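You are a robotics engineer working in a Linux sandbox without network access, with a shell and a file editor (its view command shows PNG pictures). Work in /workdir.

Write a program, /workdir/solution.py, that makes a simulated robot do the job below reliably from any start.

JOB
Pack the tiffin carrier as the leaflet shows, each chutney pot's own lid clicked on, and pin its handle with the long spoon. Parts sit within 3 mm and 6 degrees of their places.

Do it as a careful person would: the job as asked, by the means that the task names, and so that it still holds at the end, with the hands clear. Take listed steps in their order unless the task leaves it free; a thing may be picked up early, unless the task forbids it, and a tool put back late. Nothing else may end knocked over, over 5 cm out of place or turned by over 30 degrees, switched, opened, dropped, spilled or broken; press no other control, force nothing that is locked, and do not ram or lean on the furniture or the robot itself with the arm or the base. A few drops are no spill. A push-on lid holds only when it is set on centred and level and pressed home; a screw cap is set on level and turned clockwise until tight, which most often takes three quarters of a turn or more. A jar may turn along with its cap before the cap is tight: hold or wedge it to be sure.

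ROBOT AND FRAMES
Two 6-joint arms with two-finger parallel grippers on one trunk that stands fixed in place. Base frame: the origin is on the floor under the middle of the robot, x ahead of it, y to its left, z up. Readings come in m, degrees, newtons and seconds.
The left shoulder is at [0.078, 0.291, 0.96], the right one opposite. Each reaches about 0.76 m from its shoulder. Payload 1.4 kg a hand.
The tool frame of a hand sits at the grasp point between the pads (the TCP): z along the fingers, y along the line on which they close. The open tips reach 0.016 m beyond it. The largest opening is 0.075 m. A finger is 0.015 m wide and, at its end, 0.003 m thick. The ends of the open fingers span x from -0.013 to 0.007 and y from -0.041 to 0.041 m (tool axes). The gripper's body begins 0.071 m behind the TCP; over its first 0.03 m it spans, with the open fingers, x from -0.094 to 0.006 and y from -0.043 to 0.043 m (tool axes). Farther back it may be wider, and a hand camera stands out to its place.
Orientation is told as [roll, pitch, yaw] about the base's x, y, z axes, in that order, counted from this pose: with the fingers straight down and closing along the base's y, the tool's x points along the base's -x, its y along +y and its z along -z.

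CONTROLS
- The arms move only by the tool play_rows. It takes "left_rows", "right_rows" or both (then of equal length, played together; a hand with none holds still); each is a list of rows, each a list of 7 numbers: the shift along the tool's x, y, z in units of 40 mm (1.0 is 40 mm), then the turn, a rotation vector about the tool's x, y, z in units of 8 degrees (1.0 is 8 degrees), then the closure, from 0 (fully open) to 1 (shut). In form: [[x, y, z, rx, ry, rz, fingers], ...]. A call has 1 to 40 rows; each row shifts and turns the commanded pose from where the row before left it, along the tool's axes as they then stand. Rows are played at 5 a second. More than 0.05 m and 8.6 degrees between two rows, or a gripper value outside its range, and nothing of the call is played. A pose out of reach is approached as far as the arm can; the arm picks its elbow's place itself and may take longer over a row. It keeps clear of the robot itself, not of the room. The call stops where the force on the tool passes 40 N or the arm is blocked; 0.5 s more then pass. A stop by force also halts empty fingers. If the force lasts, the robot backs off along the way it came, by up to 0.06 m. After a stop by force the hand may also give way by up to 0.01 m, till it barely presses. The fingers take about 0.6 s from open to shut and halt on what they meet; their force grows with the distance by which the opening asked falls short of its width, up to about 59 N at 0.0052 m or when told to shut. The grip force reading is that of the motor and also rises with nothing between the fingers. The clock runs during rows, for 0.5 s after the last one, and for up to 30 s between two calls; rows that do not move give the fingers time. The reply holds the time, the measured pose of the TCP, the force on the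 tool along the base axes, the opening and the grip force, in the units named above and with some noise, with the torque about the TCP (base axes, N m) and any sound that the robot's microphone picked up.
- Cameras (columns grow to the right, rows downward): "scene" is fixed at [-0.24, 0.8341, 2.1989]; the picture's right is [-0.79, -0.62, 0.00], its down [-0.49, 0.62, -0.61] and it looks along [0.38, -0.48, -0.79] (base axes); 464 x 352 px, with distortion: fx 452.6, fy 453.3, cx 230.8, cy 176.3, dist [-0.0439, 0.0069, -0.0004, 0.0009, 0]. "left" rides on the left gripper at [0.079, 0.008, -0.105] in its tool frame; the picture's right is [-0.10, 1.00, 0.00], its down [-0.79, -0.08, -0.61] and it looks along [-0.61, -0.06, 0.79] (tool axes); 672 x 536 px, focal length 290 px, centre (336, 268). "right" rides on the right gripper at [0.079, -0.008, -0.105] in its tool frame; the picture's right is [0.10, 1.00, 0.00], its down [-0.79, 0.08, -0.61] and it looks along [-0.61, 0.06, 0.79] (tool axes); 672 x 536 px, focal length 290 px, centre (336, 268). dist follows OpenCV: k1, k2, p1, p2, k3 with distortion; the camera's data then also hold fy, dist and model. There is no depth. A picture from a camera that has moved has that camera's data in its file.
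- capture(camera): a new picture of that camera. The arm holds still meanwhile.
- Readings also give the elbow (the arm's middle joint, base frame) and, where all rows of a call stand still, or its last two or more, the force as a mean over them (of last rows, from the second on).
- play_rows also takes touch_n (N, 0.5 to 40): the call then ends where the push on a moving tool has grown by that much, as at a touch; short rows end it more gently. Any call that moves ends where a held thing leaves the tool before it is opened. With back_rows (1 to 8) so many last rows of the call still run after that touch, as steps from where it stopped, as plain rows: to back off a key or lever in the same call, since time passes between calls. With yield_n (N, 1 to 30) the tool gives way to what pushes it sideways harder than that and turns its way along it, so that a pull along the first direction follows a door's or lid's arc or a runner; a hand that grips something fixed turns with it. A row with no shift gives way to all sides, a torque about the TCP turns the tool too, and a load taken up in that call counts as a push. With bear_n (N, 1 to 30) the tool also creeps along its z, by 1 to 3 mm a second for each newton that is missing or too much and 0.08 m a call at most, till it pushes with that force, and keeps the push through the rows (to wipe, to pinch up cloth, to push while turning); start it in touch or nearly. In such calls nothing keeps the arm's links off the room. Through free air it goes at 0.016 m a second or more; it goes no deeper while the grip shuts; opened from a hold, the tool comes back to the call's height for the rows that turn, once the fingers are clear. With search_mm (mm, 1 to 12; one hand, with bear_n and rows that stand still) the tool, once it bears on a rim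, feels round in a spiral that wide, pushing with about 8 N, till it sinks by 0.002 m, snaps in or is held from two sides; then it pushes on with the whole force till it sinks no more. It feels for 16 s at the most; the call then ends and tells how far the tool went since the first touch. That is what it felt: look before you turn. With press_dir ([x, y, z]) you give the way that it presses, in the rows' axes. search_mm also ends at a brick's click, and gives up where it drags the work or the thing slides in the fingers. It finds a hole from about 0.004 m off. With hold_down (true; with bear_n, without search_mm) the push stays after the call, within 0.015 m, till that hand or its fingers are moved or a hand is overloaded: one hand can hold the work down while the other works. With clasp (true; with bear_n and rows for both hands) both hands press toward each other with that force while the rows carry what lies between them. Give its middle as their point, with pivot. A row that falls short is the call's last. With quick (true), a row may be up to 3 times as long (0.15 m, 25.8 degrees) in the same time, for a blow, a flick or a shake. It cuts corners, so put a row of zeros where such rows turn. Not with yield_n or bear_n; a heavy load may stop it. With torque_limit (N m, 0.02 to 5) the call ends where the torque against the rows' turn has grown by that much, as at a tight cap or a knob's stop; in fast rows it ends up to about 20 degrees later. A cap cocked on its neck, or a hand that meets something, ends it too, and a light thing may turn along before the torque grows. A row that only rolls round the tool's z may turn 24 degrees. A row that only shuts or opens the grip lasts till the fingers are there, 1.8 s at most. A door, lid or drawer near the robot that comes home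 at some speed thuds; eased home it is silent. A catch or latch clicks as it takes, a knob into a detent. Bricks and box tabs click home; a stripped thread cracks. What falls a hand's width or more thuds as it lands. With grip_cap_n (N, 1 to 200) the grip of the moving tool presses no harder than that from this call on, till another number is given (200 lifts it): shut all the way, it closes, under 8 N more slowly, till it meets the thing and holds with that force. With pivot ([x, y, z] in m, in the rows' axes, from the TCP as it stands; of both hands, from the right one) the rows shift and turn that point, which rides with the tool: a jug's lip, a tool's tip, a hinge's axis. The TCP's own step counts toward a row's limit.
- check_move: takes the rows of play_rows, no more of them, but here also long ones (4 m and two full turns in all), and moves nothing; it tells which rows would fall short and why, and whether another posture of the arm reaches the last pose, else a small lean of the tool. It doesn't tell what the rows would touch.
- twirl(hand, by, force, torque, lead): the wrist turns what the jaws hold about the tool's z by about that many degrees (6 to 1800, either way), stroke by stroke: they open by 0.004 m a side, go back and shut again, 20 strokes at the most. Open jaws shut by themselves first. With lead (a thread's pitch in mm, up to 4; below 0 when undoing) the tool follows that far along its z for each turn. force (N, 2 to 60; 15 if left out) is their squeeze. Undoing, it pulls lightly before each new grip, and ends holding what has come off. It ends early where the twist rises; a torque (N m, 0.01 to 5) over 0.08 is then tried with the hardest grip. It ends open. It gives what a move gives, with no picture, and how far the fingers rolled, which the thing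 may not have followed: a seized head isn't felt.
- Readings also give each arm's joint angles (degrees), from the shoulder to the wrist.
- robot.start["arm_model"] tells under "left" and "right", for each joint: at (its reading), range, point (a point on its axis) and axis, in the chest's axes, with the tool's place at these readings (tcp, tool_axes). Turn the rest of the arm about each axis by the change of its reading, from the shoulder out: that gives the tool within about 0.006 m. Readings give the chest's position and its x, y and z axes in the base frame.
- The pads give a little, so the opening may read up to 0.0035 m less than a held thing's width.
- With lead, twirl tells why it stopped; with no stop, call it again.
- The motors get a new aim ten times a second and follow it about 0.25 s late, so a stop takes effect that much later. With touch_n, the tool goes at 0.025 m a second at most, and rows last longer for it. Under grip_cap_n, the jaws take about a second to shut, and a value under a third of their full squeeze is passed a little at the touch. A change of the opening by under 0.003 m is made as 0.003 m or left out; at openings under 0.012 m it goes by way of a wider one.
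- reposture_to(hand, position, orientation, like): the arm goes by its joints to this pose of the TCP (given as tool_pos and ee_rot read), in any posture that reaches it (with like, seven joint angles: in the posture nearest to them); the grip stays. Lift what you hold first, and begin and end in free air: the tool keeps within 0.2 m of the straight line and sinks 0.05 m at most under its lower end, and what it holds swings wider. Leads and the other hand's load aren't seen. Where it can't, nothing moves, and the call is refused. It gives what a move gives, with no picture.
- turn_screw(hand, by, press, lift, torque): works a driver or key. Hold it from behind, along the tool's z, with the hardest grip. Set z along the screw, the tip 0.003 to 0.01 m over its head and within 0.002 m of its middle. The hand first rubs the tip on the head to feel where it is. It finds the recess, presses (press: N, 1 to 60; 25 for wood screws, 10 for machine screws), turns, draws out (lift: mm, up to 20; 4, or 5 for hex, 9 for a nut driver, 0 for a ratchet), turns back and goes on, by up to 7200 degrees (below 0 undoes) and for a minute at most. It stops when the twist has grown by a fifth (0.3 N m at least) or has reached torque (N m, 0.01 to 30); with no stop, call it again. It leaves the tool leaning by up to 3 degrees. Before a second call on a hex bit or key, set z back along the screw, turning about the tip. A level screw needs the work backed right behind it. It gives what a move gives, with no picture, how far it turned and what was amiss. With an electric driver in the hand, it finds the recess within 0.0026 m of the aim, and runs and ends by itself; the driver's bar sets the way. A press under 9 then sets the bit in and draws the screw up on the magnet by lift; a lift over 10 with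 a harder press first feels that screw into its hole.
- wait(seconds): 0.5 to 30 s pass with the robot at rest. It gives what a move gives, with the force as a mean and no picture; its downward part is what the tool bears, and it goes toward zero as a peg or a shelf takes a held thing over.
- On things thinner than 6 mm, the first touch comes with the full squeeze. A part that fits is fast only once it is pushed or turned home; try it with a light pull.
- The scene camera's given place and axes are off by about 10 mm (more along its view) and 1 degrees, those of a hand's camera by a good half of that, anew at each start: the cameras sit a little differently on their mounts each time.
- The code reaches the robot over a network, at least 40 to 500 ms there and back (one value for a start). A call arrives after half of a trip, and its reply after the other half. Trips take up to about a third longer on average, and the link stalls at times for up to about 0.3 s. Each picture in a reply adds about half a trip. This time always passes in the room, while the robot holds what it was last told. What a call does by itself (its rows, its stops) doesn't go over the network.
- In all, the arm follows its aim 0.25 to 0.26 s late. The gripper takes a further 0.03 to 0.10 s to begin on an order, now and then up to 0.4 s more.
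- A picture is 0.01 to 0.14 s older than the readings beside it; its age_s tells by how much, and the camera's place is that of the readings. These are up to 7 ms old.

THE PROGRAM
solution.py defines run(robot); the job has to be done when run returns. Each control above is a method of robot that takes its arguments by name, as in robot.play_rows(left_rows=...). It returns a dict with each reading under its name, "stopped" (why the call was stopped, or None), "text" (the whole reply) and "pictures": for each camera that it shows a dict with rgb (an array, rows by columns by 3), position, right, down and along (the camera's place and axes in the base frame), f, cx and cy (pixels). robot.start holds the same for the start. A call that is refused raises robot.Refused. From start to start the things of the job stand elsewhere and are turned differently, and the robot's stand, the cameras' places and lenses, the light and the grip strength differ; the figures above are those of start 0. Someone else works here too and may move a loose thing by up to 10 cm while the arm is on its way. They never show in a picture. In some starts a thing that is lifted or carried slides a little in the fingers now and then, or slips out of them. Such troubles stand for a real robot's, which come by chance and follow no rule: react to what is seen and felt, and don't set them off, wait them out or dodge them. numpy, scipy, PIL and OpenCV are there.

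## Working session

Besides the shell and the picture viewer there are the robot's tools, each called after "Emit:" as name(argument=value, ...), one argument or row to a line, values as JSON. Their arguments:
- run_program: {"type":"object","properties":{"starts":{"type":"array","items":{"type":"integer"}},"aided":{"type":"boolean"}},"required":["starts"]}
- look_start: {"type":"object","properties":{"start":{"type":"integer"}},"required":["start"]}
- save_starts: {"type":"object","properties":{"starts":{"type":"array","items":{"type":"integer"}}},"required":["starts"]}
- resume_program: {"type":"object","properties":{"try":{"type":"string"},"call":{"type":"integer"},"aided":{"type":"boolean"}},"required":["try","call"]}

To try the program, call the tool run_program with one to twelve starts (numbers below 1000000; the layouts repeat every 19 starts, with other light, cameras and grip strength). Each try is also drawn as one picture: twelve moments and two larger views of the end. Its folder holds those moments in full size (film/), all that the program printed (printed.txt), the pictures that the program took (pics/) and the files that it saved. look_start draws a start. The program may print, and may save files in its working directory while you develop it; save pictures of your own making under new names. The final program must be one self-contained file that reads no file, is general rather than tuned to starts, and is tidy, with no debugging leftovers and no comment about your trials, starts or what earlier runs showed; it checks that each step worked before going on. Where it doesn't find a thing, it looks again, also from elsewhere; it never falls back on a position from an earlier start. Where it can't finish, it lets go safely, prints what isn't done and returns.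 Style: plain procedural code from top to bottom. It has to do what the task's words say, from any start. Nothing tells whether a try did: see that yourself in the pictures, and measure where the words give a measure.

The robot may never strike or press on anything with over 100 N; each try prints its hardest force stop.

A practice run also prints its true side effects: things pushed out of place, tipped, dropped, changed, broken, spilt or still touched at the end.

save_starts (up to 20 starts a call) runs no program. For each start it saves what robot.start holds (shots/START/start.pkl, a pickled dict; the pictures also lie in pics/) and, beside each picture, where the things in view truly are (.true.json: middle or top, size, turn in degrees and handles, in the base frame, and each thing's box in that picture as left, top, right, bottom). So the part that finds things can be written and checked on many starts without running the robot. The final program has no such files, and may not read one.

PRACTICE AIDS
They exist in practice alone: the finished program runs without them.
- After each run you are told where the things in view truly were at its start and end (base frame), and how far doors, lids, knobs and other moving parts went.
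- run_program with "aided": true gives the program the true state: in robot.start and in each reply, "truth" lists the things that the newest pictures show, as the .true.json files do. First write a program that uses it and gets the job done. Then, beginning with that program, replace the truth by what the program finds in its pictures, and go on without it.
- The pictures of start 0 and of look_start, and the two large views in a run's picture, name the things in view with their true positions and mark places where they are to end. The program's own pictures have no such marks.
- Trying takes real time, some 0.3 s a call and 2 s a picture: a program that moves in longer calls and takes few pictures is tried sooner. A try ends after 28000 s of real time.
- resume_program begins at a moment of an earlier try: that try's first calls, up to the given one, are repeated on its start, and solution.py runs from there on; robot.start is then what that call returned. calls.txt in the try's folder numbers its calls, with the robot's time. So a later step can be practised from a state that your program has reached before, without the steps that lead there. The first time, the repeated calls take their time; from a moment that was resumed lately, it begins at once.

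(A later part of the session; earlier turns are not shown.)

```bash
cd /workdir/src; cat a_geometry.py b_shapes.py c_filter.py
```

```text
"""Packs the tiffin carrier as its leaflet shows and pins the handle with the long spoon.

Lengths are in mm and angles in degrees; a pose is a 4 x 4 matrix. One Kalman filter holds the errors of
both arms and their cameras together with the poses of all things. It is fed by fitting each thing's
outline to the edges in the hand cameras' pictures.
"""
import cv2
import numpy as np
from numpy.linalg import inv, norm
from scipy.spatial import cKDTree
from scipy.spatial.transform import Rotation

# ---------------------------------------------------------------- poses and the arm

SIDE = {"left": 1, "right": -1}
LIMITS = np.array([[-148, 173], [-88, 118], [20, 175], [-88, 88], [2, 178], [-118, 118]], float)
FRICTION = np.array([0.17, 0.42, 0.22, 0.22, 0.22, 0.2])
STIFFNESS = np.array([1400, 1400, 1400, 175, 175, 175])
DOWN = np.diag([-1.0, 1.0, -1.0])
X, Y, Z = np.eye(3)


def pose(p=(0, 0, 0), R=np.eye(3)):
    p = np.asarray(p, float)
    T = np.zeros(np.broadcast_shapes(p.shape[:-1], R.shape[:-2]) + (4, 4))
    T[..., :3, :3], T[..., :3, 3], T[..., 3, 3] = R, p, 1
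    return T


def turn(v):
    return Rotation.from_rotvec(v, degrees=True).as_matrix()


def turn_of(T):
    return Rotation.from_matrix(T[..., :3, :3]).as_rotvec(degrees=True)


def nudge(v):
    """The pose that a shift and a rotation vector, six numbers in all, stand for."""
    return pose(v[..., :3], turn(v[..., 3:]))


def spin(T, vectors):
    return vectors @ np.swapaxes(T[..., :3, :3], -1, -2)


def apply(T, points):
    return spin(T, np.asarray(points, float)) + T[..., None, :3, 3]


def dot(a, b):
    return np.einsum("...i,...i->...", a, b)


def grid(*axes):
    return np.stack(np.meshgrid(*axes, indexing="ij"), -1).reshape(-1, len(axes))


def yaw_of(T):
    return np.degrees(np.arctan2(T[1, 0], T[0, 0]))


def facing(heading, lean, tilt=0):
    """Tool axes with the fingers down, leaning out along the heading and tilted sideways."""
    angles = np.stack(np.broadcast_arrays(heading, tilt, -np.asarray(lean)), -1)
    return Rotation.from_euler("ZXY", angles, degrees=True).as_matrix() @ DOWN


def twists(T):
    """How shifts along and turns about the axes of T move a body, told at the base frame's origin."""
    R, M = T[:3, :3], np.zeros((6, 6))
    M[:3, :3], M[3:, 3:], M[:3, 3:] = R, R, np.radians(np.cross(T[:3, 3], R.T).T)
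    return M


def joints(hand, T):
    """The six joint angles that put the tool at T; out of reach, the elbow comes out under its limit."""
    s, x, z = SIDE[hand], T[..., :3, 0], T[..., :3, 2]
    wrist = T[..., :3, 3] - 166.3 * z - 44 * x - [60, 300 * s, 960]
    heading = np.arctan2(wrist[..., 1], wrist[..., 0])
    c, n = np.cos(heading), np.sin(heading)
    dip = np.arctan2(-z[..., 2], z[..., 0] * c + z[..., 1] * n)
    swing = np.arcsin(np.clip(z[..., 1] * c - z[..., 0] * n, -1, 1))
    out = np.hypot(wrist[..., 0], wrist[..., 1]) - 20 - 74 * np.cos(dip)
    up = wrist[..., 2] + 74 * np.sin(dip)
    upper, fore = 264, np.hypot(245, 60)
    bend = np.arccos(np.clip((out**2 + up**2 - upper**2 - fore**2) / (2 * upper * fore), -1, 1))
    shoulder = np.arctan2(out, up) - np.arctan2(fore * np.sin(bend), upper + fore * np.cos(bend))
    elbow = bend + np.arctan2(60, 245)
    x0 = -np.stack([np.sin(dip) * c, np.sin(dip) * n, np.cos(dip)], -1)
    roll = np.arctan2(dot(np.cross(x0, x), z), dot(x0, x))
    return np.degrees(np.stack([-s * heading, shoulder, elbow, dip + np.pi / 2 - shoulder - elbow,
                                np.pi / 2 + s * swing, -s * roll], -1))


def chain(hand, q):
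    """The tool's pose at these joint angles, with each joint's axis and a point on it."""
    s = SIDE[hand]
    p, R, axes, points = np.zeros(q.shape[:-1] + (3,)) + [60, 300 * s, 960], turn(0 * q[..., :3]), [], []
    links = [[20, 0, 0], [0, 0, 264], [245, 0, 60], [74, 0, 0], [0, 0, 0], [166.3, 0, -44]]
    for axis, angle, link in zip([-s * Z, Y, Y, Y, s * Z, -s * X], (q - [0, 0, 90, 0, 90, 0]).T, links):
        axes.append(R @ axis)
        points.append(p)
        R = R @ turn(np.multiply.outer(angle, axis))
        p = p + R @ link
    return pose(p, R @ [Z, Y, -X]), np.stack(axes, -2), np.stack(points, -2)


# ---------------------------------------------------------------- the shapes of the things


def wire(corners, across=Z, thickness=0, rounding=0, step=4):
    """Samples along a plate's edge: place, direction, outward side, half thickness and rounding."""
    corners, rows = np.asarray(corners, float), []
    for a, b in zip(corners, corners[1:]):
        along, n = (b - a) / norm(b - a), max(1, round(norm(b - a) / step))
        rows += [np.r_[a + (b - a) * (k + 0.5) / n, along, np.cross(along, across), across * thickness / 2, rounding]
                 for k in range(n)]
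    return np.array(rows)


def ring(radius, z, thickness=0, rounding=0):
    """Samples round a level circle; a radius below zero makes it the edge of a hole."""
    n = 36 if abs(radius) < 40 else 90
    a = np.linspace(0, 2 * np.pi * np.sign(radius), n + 1)
    r = (radius - rounding) / np.cos(np.pi / n)
    return wire(np.c_[r * np.cos(a), r * np.sin(a), z + 0 * a], Z, thickness, rounding, np.inf)


def both_ends(edges):
    return np.r_[edges, edges * ([-1, -1, 1] * 4 + [1])]


def slotted(x, y, low, high, slot_y, slot_low, slot_high, thickness):
    """The edges of two standing plates, at x and opposite, with a slot through each."""
    plate = [[x, y, low], [x, y, high], [x, -y, high], [x, -y, low]]
    slot = [[x, slot_y, slot_low], [x, -slot_y, slot_low], [x, -slot_y, slot_high], [x, slot_y, slot_high]]
    return both_ends(np.r_[wire(plate, X, thickness), wire(slot + slot[:1], X, thickness)])


def flanks(a, b, radius):
    """The two sides of a cylinder whose axis runs from a to b."""
    return wire([a, b, a], 0 * Z, 0, radius)


def pan(low, floor):
    return np.r_[ring(68.1, 45.2), ring(-64.6, 45.2), ring(67.2, low), ring(-floor, 3.3)[::2], flanks(10 * Z, 40 * Z, 67.2)]


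def handle_edges():
    a = np.radians(np.linspace(90, 36, 5))
    quarter = np.r_[17 * np.c_[np.cos(a), np.sin(a)], [[59, 10], [59, 17.6], [77.5, 17.6], [77.5, 15.2], [68.4, 15.2]]]
    quarter = np.c_[quarter, np.full(len(quarter), 1.9)]
    return np.r_[both_ends(wire(np.r_[quarter * [1, -1, 1], quarter[::-1]], Z, 3.8)), ring(-11.1, 1.9, 3.8)[::2],
                 slotted(65.6, 13.1, 6, 65.8, 7.9, 22.8, 31.1, 2.8), flanks([-60, 0, 57.4], [60, 0, 57.4], 7.1)]


def spoon_edges():
    a = np.linspace(-2.6, 2.6, 25)
    stem = np.array([[64, 5.9, 12], [-103, 5.9, 12], [-108.7, 2.8, 12]])
    return np.r_[wire(np.r_[stem, stem[::-1] * [1, -1, 1]], Z, 2.85),
                 wire(np.c_[87.3 + 22 * np.cos(a), 15.7 * np.sin(a), np.full(len(a), 13.6)])]


def fingers(hand, opening):
    """The corners of both fingers' outlines as the hand's camera sees them, in the tool frame."""
    tip = [[7, 7.5, -11.2], [6.8, 2.8, 16], [7, 0, 16], [-6.3, 0.1, 16], [-36, 0.1, -31]]
    plain = [[-16, 24.8, -61.2], [7, 25, -61.2], [7, 25, -53.2]]
    racked = [[-16, 25.4, -68.1], [4.3, 25.4, -68.1], [6.7, 23.8, -49.2]]
    return [(np.array(root + tip) + Y * opening / 2) * [1, side * SIDE[hand], 1]
            for root, side in ((plain, -1), (racked, 1))]


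PAN = [(64.5, 67, 6, 45), (0, 66.5, -3, 2)]
SHAPES = {
    "carrier": dict(edges=np.r_[pan(3, 66.5), slotted(71.55, 13, 48, 173, 7.9, 156.7, 164.9, 2.7)], tubes=PAN,
                    boxes=[(x, -13, 20, x + 3, 13, 157) for x in (-73, 70)]),
    "tier": dict(edges=pan(5, 61.8), tubes=PAN),
    "lid": dict(edges=np.r_[ring(67.6, 7, 3.7), ring(9.7, 25, 0, 2)[::2], ring(9.7, 9.2)[::2], flanks(11 * Z, 24 * Z, 9.7)],
                tubes=[(0, 67.5, 5, 9), (0, 9.5, 7, 26)]),
    "handle": dict(edges=handle_edges(), boxes=[(-64, -5, 52.4, 64, 5, 62.4), (-68, -10, 0, -12, 10, 3.8), (12, -10, 0, 68, 10, 3.8)]
                   + [(x, -13, low, x + 3, 13, high) for x in (-67, 64) for low, high in ((3, 22), (32, 66))]),
    "spoon": dict(edges=spoon_edges(), boxes=[(-104, -6, 10.5, 65, 6, 13.5)]),
    "pot": dict(edges=np.r_[ring(22.1, 25.4, 0, 0.4), ring(-18.25, 25.4, 0, 0.4), ring(21.15, 3.3, 0, 3.3), flanks(4 * Z, 24 * Z, 21.15)],
                tubes=[(18.5, 21, 4, 25.5), (0, 19, 0, 15)]),
    "cap": dict(edges=ring(25.25, 4.7, 8.9, 0.3), tubes=[(0, 25.2, 0, 9.4)]),
    "idli": dict(edges=ring(23.05, 9.6, 0, 7.6), tubes=[(0, 21, 4.5, 14.7)]),
    "vada": dict(edges=ring(26, 9.95, 0, 9.6), tubes=[(0, 23.5, 3.5, 16.5)]),
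}
SIZES = dict(carrier=(68, 6, 173), tier=(68, 0, 46), lid=(68, 0, 27), handle=(17, 64, 66), spoon=(8, 102, 15),  # radius, half length, height
             pot=(22, 0, 26), cap=(25.5, 0, 10), idli=(23, 0, 20), vada=(26, 0, 21))


def cloud(edges, tubes=(), boxes=()):
    """Points all over a shape, for the hands to keep clear of."""
    parts = [edges[edges[:, 6:9].any(1), :3]]
    for inner, outer, low, high in tubes:
        radii, heights = np.arange(outer + 1, inner, -15), np.linspace(high, low, 2 + int(high - low) // 15)
        parts += [ring(r, z)[::1 if z == high else 3, :3] for r in radii for z in heights]
    for box in boxes:
        parts.append(grid(*(np.linspace(a, b, 2 + int(b - a) // 8) for a, b in zip(box[:3], box[3:]))))
    return np.concatenate(parts)


STEEL, RED, GREEN, BROWN = (0.34, 0.34), (0.59, 0.22), (0.25, 0.48), (0.5, 0.33)
IDLIS = [nth + " idli" for nth in ("first", "second", "third", "fourth")]
VADAS = [nth + " vada" for nth in ("first", "second", "third")]
TIERS = ["first tier", "second tier"]
ON_TRAY = {"left": {"green pot": GREEN, "red pot": RED, "green cap": GREEN, "red cap": RED,
                    **dict.fromkeys(TIERS + ["lid"], STEEL)},
           "right": {**dict.fromkeys(VADAS, BROWN), **dict.fromkeys(IDLIS + ["spoon", "handle"], STEEL)}}
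THINGS = {**ON_TRAY["left"], **ON_TRAY["right"], "carrier": STEEL}
TABLE, TRAY = 740, 744


# ---------------------------------------------------------------- what is known, and how well

USUAL_ERRORS = np.array([[0, 0, 0, 0, 0, 0], [-0.09, 0, 0, -0.03, 0, -0.03], [0, -0.25, -0.55, -1, -0.25, 0]])
ERROR_SPREAD = np.array([[0.7, 0.6, 0.8, 2.5, 2, 3], [0.04, 0.03, 0.04, 0.05, 0.07, 0.05], [0, 0.2, 0.25, 0.4, 0.3, 0]])
WOBBLE = np.array([0.5, 0.6, 0.5, 0.15, 0.12, 0.15])
arms, frames, belief = {}, {}, {}
chance = np.random.default_rng(0)


def unknowns(spread):
    """Adds numbers that are zero give or take their spread to the filter and returns their indices."""
    n = len(belief["mean"])
    belief["mean"] = np.pad(belief["mean"], (0, len(spread)))
    belief["cov"] = np.pad(belief["cov"], (0, len(spread)))
    belief["cov"][n:, n:] = np.diag(np.square(spread))
    return slice(n, n + len(spread))


def joint_errors(hand, q, play):
    """How far the joints are from their readings, and the terms which that is made of:
    an offset, the side of its play that a joint rests on, and the lever of the hand's weight."""
    T, axes, points = chain(hand, q)
    lever = np.cross(axes, apply(T, [[-44, 0, -110]]) - points)[..., 2] / 300
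    terms = np.stack(np.broadcast_arrays(1, play, lever), -2)
    return (terms * (USUAL_ERRORS + belief["mean"][arms[hand]["errors"]].reshape(3, 6))).sum(-2), terms


def arm_model(hand):
    """Where the tool is by the joint readings, and how that depends on the filter's numbers."""
    arm, base = arms[hand], belief["mean"][arms[hand]["base"]]
    errors, terms = joint_errors(hand, arm["q"], arm["play"])
    T, axes, points = chain(hand, arm["q"] + errors)
    J = np.zeros((6, len(belief["mean"])))
    J[:, arm["errors"]] = np.tile(np.c_[np.radians(np.cross(points + base, axes)), axes].T, 3) * terms.ravel()
    J[:3, arm["base"]] = np.eye(3)
    return pose(base) @ T, J


def locate(name):
    """The pose of a hand, camera, finger or thing, and how it depends on the filter's numbers."""
    if name is None:
        return np.eye(4), np.zeros((6, len(belief["mean"])))
    frame = frames[name]
    T, J = arm_model(name) if name in SIDE else locate(frame["on"])
    T = T @ frame["at"] @ nudge(belief["mean"][frame["slot"]])
    J[:, frame["slot"]] = twists(T)
    return T, J


def where(name):
    return locate(name)[0]


def loosen(name, spread, about=None):
    """Lets a frame have shifted and turned by this much, along the axes of a pose or else its own."""
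    slot = frames[name]["slot"]
    A = (np.eye(6) if about is None else inv(twists(where(name))) @ twists(about)) * spread
    belief["cov"][slot, slot] += A @ A.T


def put(name, T, spread, on=None, about=None):
    """Notes that a thing is at T, give or take the spread, and from now on moves with another frame."""
    frame = frames[name]
    frame.update(on=on, at=inv(where(on)) @ T, known=True)
    belief["mean"][frame["slot"]] = belief["cov"][frame["slot"]] = belief["cov"][:, frame["slot"]] = 0
    loosen(name, spread, about)


def note_joints(hand, q):
    """Follows the arm to new joint readings; the unexplained part of its error fades as it goes."""
    arm, slot = arms[hand], frames[hand]["slot"]
    kept = np.exp(-norm(q - arm["q"]) / 30 - 0.01)
    arm.update(q=q, play=np.clip(arm["play"] + (q - arm["q"]) / 0.1, -1, 1))
    belief["mean"][slot] *= kept
    belief["cov"][slot] *= kept
    belief["cov"][:, slot] *= kept
    loosen(hand, np.sqrt(1 - kept**2) * WOBBLE)


def note_readings(reply):
    for hand, arm in arms.items():
        R = Rotation.from_euler("xyz", reply[hand + "_ee_rot"], degrees=True).as_matrix() @ DOWN
        arm.update(read=pose(1000 * np.array(reply[hand + "_tool_pos"]), R), opening=1000 * reply[hand + "_opening"],
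                   force=np.array(reply[hand + "_force"]))
        note_joints(hand, joints(hand, arm["read"]))


def begin(start):
    """Sets the filter up. Whatever the joints' errors, the fingertips begin near where they are read."""
    arms.clear()
    frames.clear()
    belief.update(mean=np.zeros(0), cov=np.zeros((0, 0)))
    for hand, s in SIDE.items():
        arms[hand] = dict(errors=unknowns(ERROR_SPREAD.ravel()), base=unknowns([40] * 3), q=np.zeros(6), play=np.zeros(6),
                          sag=np.zeros(6), closure=0.0, holds=None, bears=0)
        axes = np.array([[-0.0975 * s, 0.99524, 0], [-0.78713, -0.07711 * s, -0.61195], [-0.60904, -0.05967 * s, 0.7909]])
        frames[hand] = dict(at=pose(), slot=unknowns(WOBBLE))
        frames[hand, "camera"] = dict(on=hand, at=pose([79, 8 * s, -105], axes.T), slot=unknowns([4, 4, 8, 0.3, 0.3, 0.3]))
    for name, colour in THINGS.items():
        kind = name.split()[-1]
        frames[name] = dict(SHAPES[kind], cloud=cloud(**SHAPES[kind]), size=SIZES[kind], kind=kind, colour=colour,
                            slot=unknowns([0] * 6), known=False, on=None)
    note_readings(start)
    for hand, arm in arms.items():
        arm["aim"] = arm["read"]
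        J = (inv(twists(arm["read"])) @ arm_model(hand)[1])[:3]
        belief["cov"] -= belief["cov"] @ J.T @ inv(J @ belief["cov"] @ J.T + 7**2 * np.eye(3)) @ J @ belief["cov"]
```

```bash
cd /workdir/src; cat d_seeing.py e_moving.py
```

```text
# ---------------------------------------------------------------- seeing

SLANTS = 12


def project(picture, points):
    return picture["f"] * points[..., :2] / np.maximum(points[..., 2:], 1) + picture["centre"]


def nearest_edges(rgb):
    """The picture's edge points, and for each slant of edge and each pixel the index of the nearest one."""
    mix = np.array([[0.33, 0.33, 0.33], [0.8, -0.8, 0], [0.35, 0.35, -0.7]], np.float32)
    smooth = cv2.GaussianBlur(cv2.transform(np.sqrt(rgb.astype(np.float32) + 10) * 20, mix), (0, 0), 0.8)
    du, dv = cv2.Sobel(smooth, -1, 1, 0, scale=1 / 8), cv2.Sobel(smooth, -1, 0, 1, scale=1 / 8)
    a, b = dot(du, du) - dot(dv, dv), 2 * dot(du, dv)
    size, slant = np.sqrt(np.hypot(a, b)), np.arctan2(b, a) / 2
    across = np.dstack([np.cos(slant), np.sin(slant)])
    pixels = np.dstack(np.indices(size.shape, np.float32)[::-1])
    ahead, behind = (cv2.remap(size, pixels + way * across, None, cv2.INTER_CUBIC) for way in (1, -1))
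    floor = np.maximum(max(0.8, 2 * np.median(size)), 0.25 * cv2.dilate(size, np.ones((7, 7))))
    peak = (size > ahead) & (size > behind) & (size > floor)
    shift = (ahead - behind)[peak] / (4 * size - 2 * ahead - 2 * behind)[peak]
    points, nearest = pixels[peak] + shift[:, None] * across[peak], []
    for k in range(SLANTS):
        alike = np.abs(np.cos(slant[peak] - np.pi * k / SLANTS)) > 0.95
        blank = np.ones(size.shape, np.uint8)
        blank[peak] = ~alike
        labels = cv2.distanceTransformWithLabels(blank, cv2.DIST_L2, 5, labelType=cv2.DIST_LABEL_PIXEL)[1]
        nearest.append(np.r_[0, np.flatnonzero(alike)].astype(np.int32)[labels])
    return points, np.array(nearest)


def prepare(hand, shot):
    points, nearest = nearest_edges(shot["rgb"])
    smooth = cv2.blur(shot["rgb"].astype(np.float32), (3, 3)) + 1
    return dict(hand=hand, f=shot["f"], centre=np.array([shot["cx"], shot["cy"]]) - 0.5, points=points, nearest=nearest,
                tint=smooth[..., :2] / smooth.sum(2, keepdims=True), free=np.pad(np.ones(np.subtract(smooth.shape[:2], 8), np.uint8), 4))


def mask_hand(picture):
    """Marks the pixels that the camera's own hand covers."""
    hand = picture["hand"]
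    opening, to_camera = arms[hand]["opening"], inv(where((hand, "camera"))) @ where(hand)
    parts = [grid([-94, -12], [-45, 45], [-64, -125]),
             grid([-20, 7], SIDE[hand] * (opening / 2 + np.array([25, -34])), [-61, -74])]
    for corners in fingers(hand, opening):
        parts += [corners[3:], np.r_[corners[:4], corners[-2:], corners[-1:] - [44, 0, 37]]]
    for corners in parts:
        hull = cv2.convexHull(np.int32(project(picture, apply(to_camera, corners)).round()))
        cv2.fillConvexPoly(picture["free"], hull, 0)
        cv2.polylines(picture["free"], [hull], True, 0, 7)


def outline(picture, edges, T):
    """Where the edges of a thing at T, in the camera's frame, show: as the thing's own points and
    outward sides, and as places and outward directions in the picture."""
    eye = inv(T)[..., None, :3, 3]
    points, along, out, half, rounding = np.split(edges, [3, 6, 9, 12], 1)
    side = np.cross(along, points - eye)
    distance = np.sqrt(dot(side, side))[..., None] + 1e-9
    lean = np.minimum(rounding / distance, 1)
    side = (side * np.sign(dot(side, out) + 1e-9)[..., None] * np.sqrt(1 - lean**2) + lean * np.cross(along, side)) / distance
    points = points + np.sign(dot(side, half))[..., None] * half + rounding * side
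    across = spin(T, side)[..., :2]
    return points, side, project(picture, apply(T, points)), across


def pixel(picture, places):
    height, width = picture["free"].shape
    return (np.clip(places[..., 1] + 0.5, 0, height - 1).astype(int),
            np.clip(places[..., 0] + 0.5, 0, width - 1).astype(int))


def offsets(picture, places, across):
    """The steps from these places to the nearest edges of like slant; far for places out of sight."""
    slant = np.rint(np.arctan2(across[..., 1], across[..., 0]) * SLANTS / np.pi).astype(int) % SLANTS
    v, u = pixel(picture, places)
    return np.where(picture["free"][v, u, None], picture["points"][picture["nearest"][slant, v, u]] - places, 1000)


def hidden(points, eye):
    """Which points a known thing hides from the eye."""
    result, skin = np.zeros(len(points), bool), 0.7
    for name in THINGS:
        if frames[name]["known"]:
            back = inv(where(name))
            p = apply(back, points)
            ray = spin(back, eye - points) + 1e-9
            for box in frames[name].get("boxes", []):
                a, b = (np.add(box[:3], skin) - p) / ray, (np.subtract(box[3:], skin) - p) / ray
                result |= np.minimum(a, b).max(1).clip(0) < np.maximum(a, b).min(1).clip(None, 1)
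            for inner, outer, low, high in frames[name].get("tubes", []):
                ends = np.sort(np.clip(([[low + skin], [high - skin]] - p[:, 2]) / ray[:, 2], 0, 1), 0)
                closest = np.clip(-dot(p[:, :2], ray[:, :2]) / dot(ray[:, :2], ray[:, :2]), *ends)
                radii = norm(p[:, :2] + np.vstack([ends, closest])[..., None] * ray[:, :2], axis=-1)
                result |= (ends[0] < ends[1]) & (radii[2] < outer - skin) & (radii.max(0) > inner + skin)
    return result


def in_sight(picture, name):
    """Those edges of a thing or finger that the picture should show."""
    camera, T, edges = where((picture["hand"], "camera")), where(name), frames[name]["edges"]
    points, _, places, _ = outline(picture, edges, inv(camera) @ T)
    free = picture["free"][pixel(picture, places)] > 0
    return edges[free][~hidden(apply(T, points[free]), camera[:3, 3])] if free.any() else edges[free]


def tinted(picture, name, places, across):
    """Whether the picture has the thing's colour just inside these places of its outline."""
    return norm(picture["tint"][pixel(picture, places - 2 * across)] - frames[name]["colour"], axis=-1) < 0.1


def fit(picture, name, need=0.5):
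    """Fits a thing's outline to the picture near where it is thought to be. If that share of the outline
    is found, the filter learns from it. Returns the share, or None for a thing that is out of sight."""
    edges = in_sight(picture, name)
    if len(edges) < max(12, 0.12 * len(frames[name]["edges"])):
        return None
    (camera, by_camera), (T, by_thing) = locate((picture["hand"], "camera")), locate(name)
    J = inv(twists(T)) @ (by_thing - by_camera)
    root = np.linalg.cholesky(J @ belief["cov"] @ J.T + 1e-6 * np.eye(6))
    T = inv(camera) @ T
    doubt = (norm(root[:3]) + np.radians(norm(root[3:])) * np.abs(edges[:, :3]).max()) * picture["f"] / norm(T[:3, 3])
    guesses = chance.normal(size=(int(np.clip(5 * doubt, 16, 120)), 6)) * 1.3
    guesses[0] = 0
    for slack in (doubt / 3 + 1, doubt / 5 + 1, doubt / 10 + 1, 2, 1.5, 1.2, 1.2):
        tried = T @ nudge(guesses @ root.T)
        points, side, places, across = outline(picture, edges, tried)
        steps, length = offsets(picture, places, across), norm(across, axis=-1)
        miss = dot(steps, across) / length
        found = 1 / (1 + (0.8 * miss**2 + 0.2 * dot(steps, steps)) / (1.5 * slack)**2)**2
        slope = np.concatenate([side, np.radians(np.cross(points, side))], -1) @ root
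        slope *= (picture["f"] / apply(tried, points)[..., 2].clip(20) / length)[..., None]
        weighted = np.swapaxes(slope * found[..., None], 1, 2) * 6 / np.sqrt(len(edges) + 10)
        firmness = weighted @ slope + np.eye(6)
        guesses = guesses + np.linalg.solve(firmness, weighted @ miss[..., None] - guesses[..., None])[..., 0]
    shares = found.mean(1) - 0.005 * dot(guesses, guesses)
    best = np.argmax(shares)
    share = shares[best] * (norm(guesses[best]) < 7)
    if name in THINGS and tinted(picture, name, places[best], across[best]).mean() < 0.4:
        share = 0
    if share >= need:
        gain = belief["cov"] @ J.T @ inv(root).T
        belief["mean"] += gain @ guesses[best]
        belief["cov"] -= gain @ (np.eye(6) - inv(firmness[best])) @ gain.T
    DEBUG.append((name, round(float(share), 2), round(float(norm(guesses[best])), 1), round(doubt)))  #D
    return share


def find(picture, name, xs, ys, yaws=(0,), z=TRAY):
    """Searches the picture for a thing that stands somewhere in these ranges of x, y and yaw."""
    frame = frames[name]
    frame["known"] = False
    spots = grid(np.arange(*xs, 5.0), np.arange(*ys, 5.0), [z], [0], [0], yaws)
    for other in THINGS:
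        if frames[other]["known"] and abs(where(other)[2, 3] - z) < 10:
            spots = spots[norm(spots[:, :2] - where(other)[:2, 3], axis=1) > frame["size"][0] + frames[other]["size"][0] - 8]
    to_camera = inv(where((picture["hand"], "camera")))
    edges, scores = frame["edges"][::1 + len(frame["edges"]) // 50], []
    for part in np.array_split(spots, 1 + len(spots) // 2000):
        _, _, places, across = outline(picture, edges, to_camera @ nudge(part))
        steps = offsets(picture, places, across)
        scores.append((tinted(picture, name, places - 2 * across, across) / (1 + dot(steps, steps) / 16)).mean(1))
    scores, choices = np.concatenate(scores), []
    spread = [6, 6, 0.2, 0.2, 0.2, 4]
    for _ in range(6):
        spot = spots[np.argmax(scores)]
        scores[norm(spots - spot, axis=1) < 15] = 0
        put(name, nudge(spot), spread)
        choices.append((fit(picture, name, need=2) or 0, tuple(spot)))
    put(name, nudge(np.array(max(choices)[1])), spread)
    frame["known"] = (fit(picture, name, need=0.55) or 0) >= 0.55
    return frame["known"]


DEBUG = []  #D
# ---------------------------------------------------------------- moving

OPEN = 75


def angles_for(hand, T):
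    """The true joint angles that put the tool at T."""
    mean = belief["mean"]
    return joints(hand, pose(-mean[arms[hand]["base"]]) @ T @ inv(nudge(mean[frames[hand]["slot"]])))


def pose_at(hand, q):
    mean = belief["mean"]
    return pose(mean[arms[hand]["base"]]) @ chain(hand, q)[0] @ nudge(mean[frames[hand]["slot"]])


def reach(hand, T):
    """How many degrees the joints stay inside their limits with the tool at T."""
    true = angles_for(hand, T)
    q = true - belief["mean"][arms[hand]["errors"]][:6]
    return np.minimum(np.minimum(q, true) - LIMITS[:, 0], LIMITS[:, 1] - q).min(-1)


def obstacles(hand, but=()):
    """Points on the other hand and on all things that this hand does not hold."""
    other = "left" if hand == "right" else "right"
    half = arms[other]["opening"] / 2
    body = np.r_[grid([-94, -44, 7], [-half - 25, 0, half + 25], [-55, -100]), grid([0], [-half, half], [16, -20]),
                 grid([50, 100], [0], [-117]), grid([-75, -13], [-31, 31], [-140, -180])]
    return np.concatenate([apply(where(other), body)] + [apply(where(name), frames[name]["cloud"]) for name in THINGS
                                                         if frames[name]["known"] and name not in (arms[hand]["holds"], *but)])


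def hand_gap(hand, T, opening, points):
    """The least distance from the fingers, gripper, camera and wrist, at each of the poses T, to the points."""
    gaps = []
    for part in np.array_split(T, 1 + len(T) // 50):
        near = cKDTree(apply(part, [[-10, 0, -80]])[:, 0]).query(points)[0] < 175
        x, y, z = np.moveaxis(apply(inv(part), points[near]), -1, 0).astype(np.float32)
        roll = np.radians(SIDE[hand] * joints(hand, part)[:, 5:]).astype(np.float32)
        ahead = -(x + 44) * np.cos(roll) - y * np.sin(roll)
        out, axis = np.abs(y) - opening / 2, np.hypot(x + 44, y)
        back = np.minimum(out - 2.8 - 0.17 * (16 - z), 0.92 * (out - 7.5 + 0.43 * (z + 11.2)))
        rear = np.minimum(0.75 * (-x - 6.3 - 0.87 * (16 - z)), 0.95 * (z + 39 - 0.32 * (x + 56)))
        solids = [(-out, out - 25.5, back, rear, np.abs(x + 43.5) - 50.5, z - 16, -70 - z),
                  (np.abs(x + 43.5) - 50.5, out - 25.5, np.abs(z + 64) - 5),
                  (np.abs(x + 44) - 50, np.abs(y) - 43, np.abs(z + 86) - 15),
                  (axis - 32, z + 85),
                  (np.abs(x - 30) - 72, np.abs(y - 6 * SIDE[hand]) - 13, np.abs(z + 117) - 14),
                  (np.abs(ahead - 50) - 50, np.sqrt(np.abs(axis**2 - ahead**2) + (z + 166)**2) - 32)]
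        gaps.append(np.min([np.max(faces, 0) for faces in solids], (0, 2), initial=50))
    return np.concatenate(gaps)


def clearance(hand, T, points):
    """The least distance from the hand and what it holds, at each of the poses T, to the points and the trays."""
    arm = arms[hand]
    corners = np.r_[grid([-6, 7], [-40, 40], [16]), grid([-94], [-60, 60], [-50]), [[100, 0, -105]]]
    gaps = hand_gap(hand, T, arm["opening"], points)
    if arm["holds"]:
        load, (radius, length, height) = inv(where(hand)) @ where(arm["holds"]), frames[arm["holds"]]["size"]
        x, y, z = np.moveaxis(apply(inv(T @ load), points), -1, 0)
        gaps = np.minimum(gaps, np.max([np.hypot((np.abs(x) - length).clip(0), y) - radius, -z, z - height - 40], 0).min(1))
        corners = np.r_[corners, apply(load, grid([-radius - length, radius + length], [-radius, radius], [0]))]
    return np.minimum(gaps, apply(T, corners)[..., 2].min(1) - TRAY - 10)


def play(robot, hand, aims, **options):
    """Sends the commanded pose through the aims, rounded as the robot rounds its rows."""
    arm, rows = arms[hand], []
    for aim in aims:
        step = inv(arm["aim"]) @ aim
        step = np.r_[step[:3, 3].round(1), turn_of(step).round(2)]
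        arm["aim"] = arm["aim"] @ nudge(step)
        rows.append([*(step / [40, 40, 40, 8, 8, 8]).tolist(), arm["closure"]])
    for first in range(0, len(rows), 40):
        reply = robot.play_rows(**{hand + "_rows": rows[first:first + 40]}, **options)
        if reply["stopped"]:
            break
    return reply


def drive(robot, hand, path, free=True):
    """Takes the joints through a path of true angles. Each is commanded ahead by its friction, by what the
    hand bears and by the rest of its sag, which is learnt from moves that end in free air."""
    arm = arms[hand]
    ways, sides = [np.zeros(6)], [arm["play"]]
    for step in np.diff(path, axis=0, prepend=[angles_for(hand, where(hand))]):
        ways.append(np.clip(ways[-1] + step / 0.2, -1, 1))
        sides.append(np.clip(sides[-1] + step / 0.1, -1, 1))
    readings = path - joint_errors(hand, path, np.array(sides[1:]))[0]
    T, axes, points = chain(hand, path)
    levers = np.cross(axes, (T @ inv(where(hand)) @ where(arm["holds"] or hand))[:, None, :3, 3] - points)[..., 2]
    ahead = arm["sag"] + np.array(ways[1:]) * FRICTION + levers * arm["bears"] / STIFFNESS
    reply = play(robot, hand, chain(hand, readings + ahead)[0])
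    if len(path) > 2 and not reply["stopped"]:
        note_joints(hand, readings[-1] - np.clip(readings[-1] - readings[max(0, len(path) - 6)], -2, 2))
    note_readings(reply)
    LOG("drive", hand, len(path), "miss", readings[-1] - arm["q"], "way", ways[-1].round(1), "sag", arm["sag"], "ld", (levers[-1] * arm["bears"] / STIFFNESS)[1:5], "err", (where(hand) - pose_at(hand, path[-1]))[:3, 3].round(1), "F", arm["force"], "op %.1f" % arm["opening"], reply["stopped"] or "", file="moves.txt")  #D
    if reply["stopped"]:
        arm["aim"] = arm["read"]
        raise RuntimeError(reply["stopped"])
    if free:
        miss = readings[-1] - arm["q"]
        arm["sag"] = np.clip(arm["sag"] + 0.6 * miss - 0.35 * miss.clip(-0.4, 0.4), -2, 2)
    return reply


def line(A, B, shares):
    shares = np.asarray(shares)[:, None]
    return pose(A[:3, 3] + shares * (B - A)[:3, 3], A[:3, :3] @ turn(shares * turn_of(inv(A) @ B)))


def distance(A, B):
    """How far two poses are apart, a degree counting as a millimetre."""
    return np.hypot(norm((A - B)[..., :3, 3], axis=-1), norm(turn_of(inv(A) @ B), axis=-1))


def eased(n):
    return (1 - np.cos(np.pi * np.arange(1, n + 1) / n)) / 2


def follow(robot, hand, way, free=True):
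    """Takes the tool through these poses, one to a row."""
    if reach(hand, way).min() < -2:
        raise RuntimeError(f"the {hand} arm cannot reach")
    return drive(robot, hand, angles_for(hand, way), free)


def slide(robot, hand, T, pace=4, free=True):
    """Moves the tool straight to T, by about so many mm a row."""
    now = where(hand)
    return follow(robot, hand, line(now, T, eased(int(distance(now, T) / pace) + 1)), free)


def settle(robot, hand, T, slack=(0.8, 0.8, 1.4), marks=((0, 0, 10),)):
    """Corrects the tool in free air till these points of it are within the slack of their places at T."""
    for attempt in range(12):
        miss = norm((apply(where(hand), marks) - apply(T, marks)) / slack, axis=1).max()
        if miss < 0.9 + 0.08 * attempt and norm(turn_of(inv(T) @ where(hand))) < 1:
            break
        slide(robot, hand, T, 3)
    LOG("settle", hand, attempt, (apply(where(hand), marks) - apply(T, marks)).ravel(), turn_of(where(hand) @ inv(T)))  #D


def travel(robot, hand, T):
    """Takes the tool to T along a curve that keeps clear of everything and keeps its load about level."""
    now, points, held = where(hand), obstacles(hand), arms[hand]["holds"]
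    first, last = angles_for(hand, now), angles_for(hand, T)
    ends = clearance(hand, np.array([now, T]), points)
    up = inv(now)[:3, :3] @ Z
    best = (-np.inf, None)
    for attempt in range(150):
        vias = line(now, T, [1 / 3, 2 / 3])
        if attempt:
            vias = line(now, T, np.sort(chance.random(2)))
            vias = pose(vias[:, :3, 3] + (chance.normal(size=(2, 3)) + Z) * min(20 + 4 * attempt, 120), vias[:, :3, :3])
        knots = np.vstack([first, np.clip(angles_for(hand, vias), LIMITS[:, 0] + 8, LIMITS[:, 1] - 8), last])
        if attempt % 2 == 0:
            knots[1:3, 3:] = np.linspace(first, last, 4)[1:3, 3:]
        t = np.linspace(0, 1, 41)[:, None]
        poses = pose_at(hand, np.hstack([(1 - t)**3, 3 * t * (1 - t)**2, 3 * t**2 * (1 - t), t**3]) @ knots)
        gone = np.r_[0, np.cumsum(np.hypot(distance(poses[1:], poses[:-1]), 5 * norm(turn_of(inv(poses[1:]) @ poses[:-1]), axis=1)))]
        wanted = np.minimum(18, np.minimum(ends[0] - 1 + gone / 8, ends[1] - 1 + (gone[-1] - gone) / 8))
        spare = (clearance(hand, poses, points) - wanted).min()
        if held:
            spare = min(spare, 15 - np.degrees(np.arccos((poses[:, 2, :3] @ up).min().clip(-1, 1))))
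        if spare > best[0]:
            best = (spare, poses, gone)
        if spare >= 0:
            break
    spare, poses, gone = best
    LOG("travel", hand, T[:3, 3], "attempts", attempt, "spare %.1f" % spare, "ends", ends, "len %.0f" % gone[-1])  #D
    if spare < -8:
        raise RuntimeError(f"the {hand} hand has no free way")
    marks = eased(int(gone[-1] / (16 if held else 22)) + 2) * gone[-1]
    drive(robot, hand, np.array([np.interp(marks, gone, q) for q in angles_for(hand, poses).T]).T)


def grip(robot, hand, opening, force=200):
    arms[hand]["closure"] = float(np.clip(1 - opening / OPEN, 0, 1))
    note_readings(play(robot, hand, [arms[hand]["aim"]] * 3, grip_cap_n=force))
    LOG("grip", hand, "%.1f" % opening, force, "-> %.1f" % arms[hand]["opening"], DEV['rec'][-1][2][hand + '_finger_force'])  #D


def viewpoint(hand, target, heading, lean, away, slant=0.3):
    """The reachable, free pose that comes nearest to looking at the target in this way."""
    options = grid(heading + np.arange(-60, 61, 15), lean + np.arange(-20, 41, 5), away + np.arange(-40, 101, 20), slant + np.array([-0.15, 0, 0.15]))
    R = facing(options[:, 0], options[:, 1])
    sight = np.c_[-options[:, 3], 0 * options[:, 3], np.sqrt(1 - options[:, 3]**2)] * options[:, 2:3] + [79, 0, -105]
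    poses = pose(target - (R @ sight[..., None])[..., 0], R)
    order = np.argsort(norm((options - [heading, lean, away, slant]) / [15, 8, 30, 0.12], axis=1))
    poses = poses[order[reach(hand, poses[order]) > 5]]
    for part in np.array_split(poses, 20):
        free = part[clearance(hand, part, obstacles(hand)) > 25] if len(part) else part
        if len(free):
            return free[0]
    raise RuntimeError(f"the {hand} camera has no place to look from")
```

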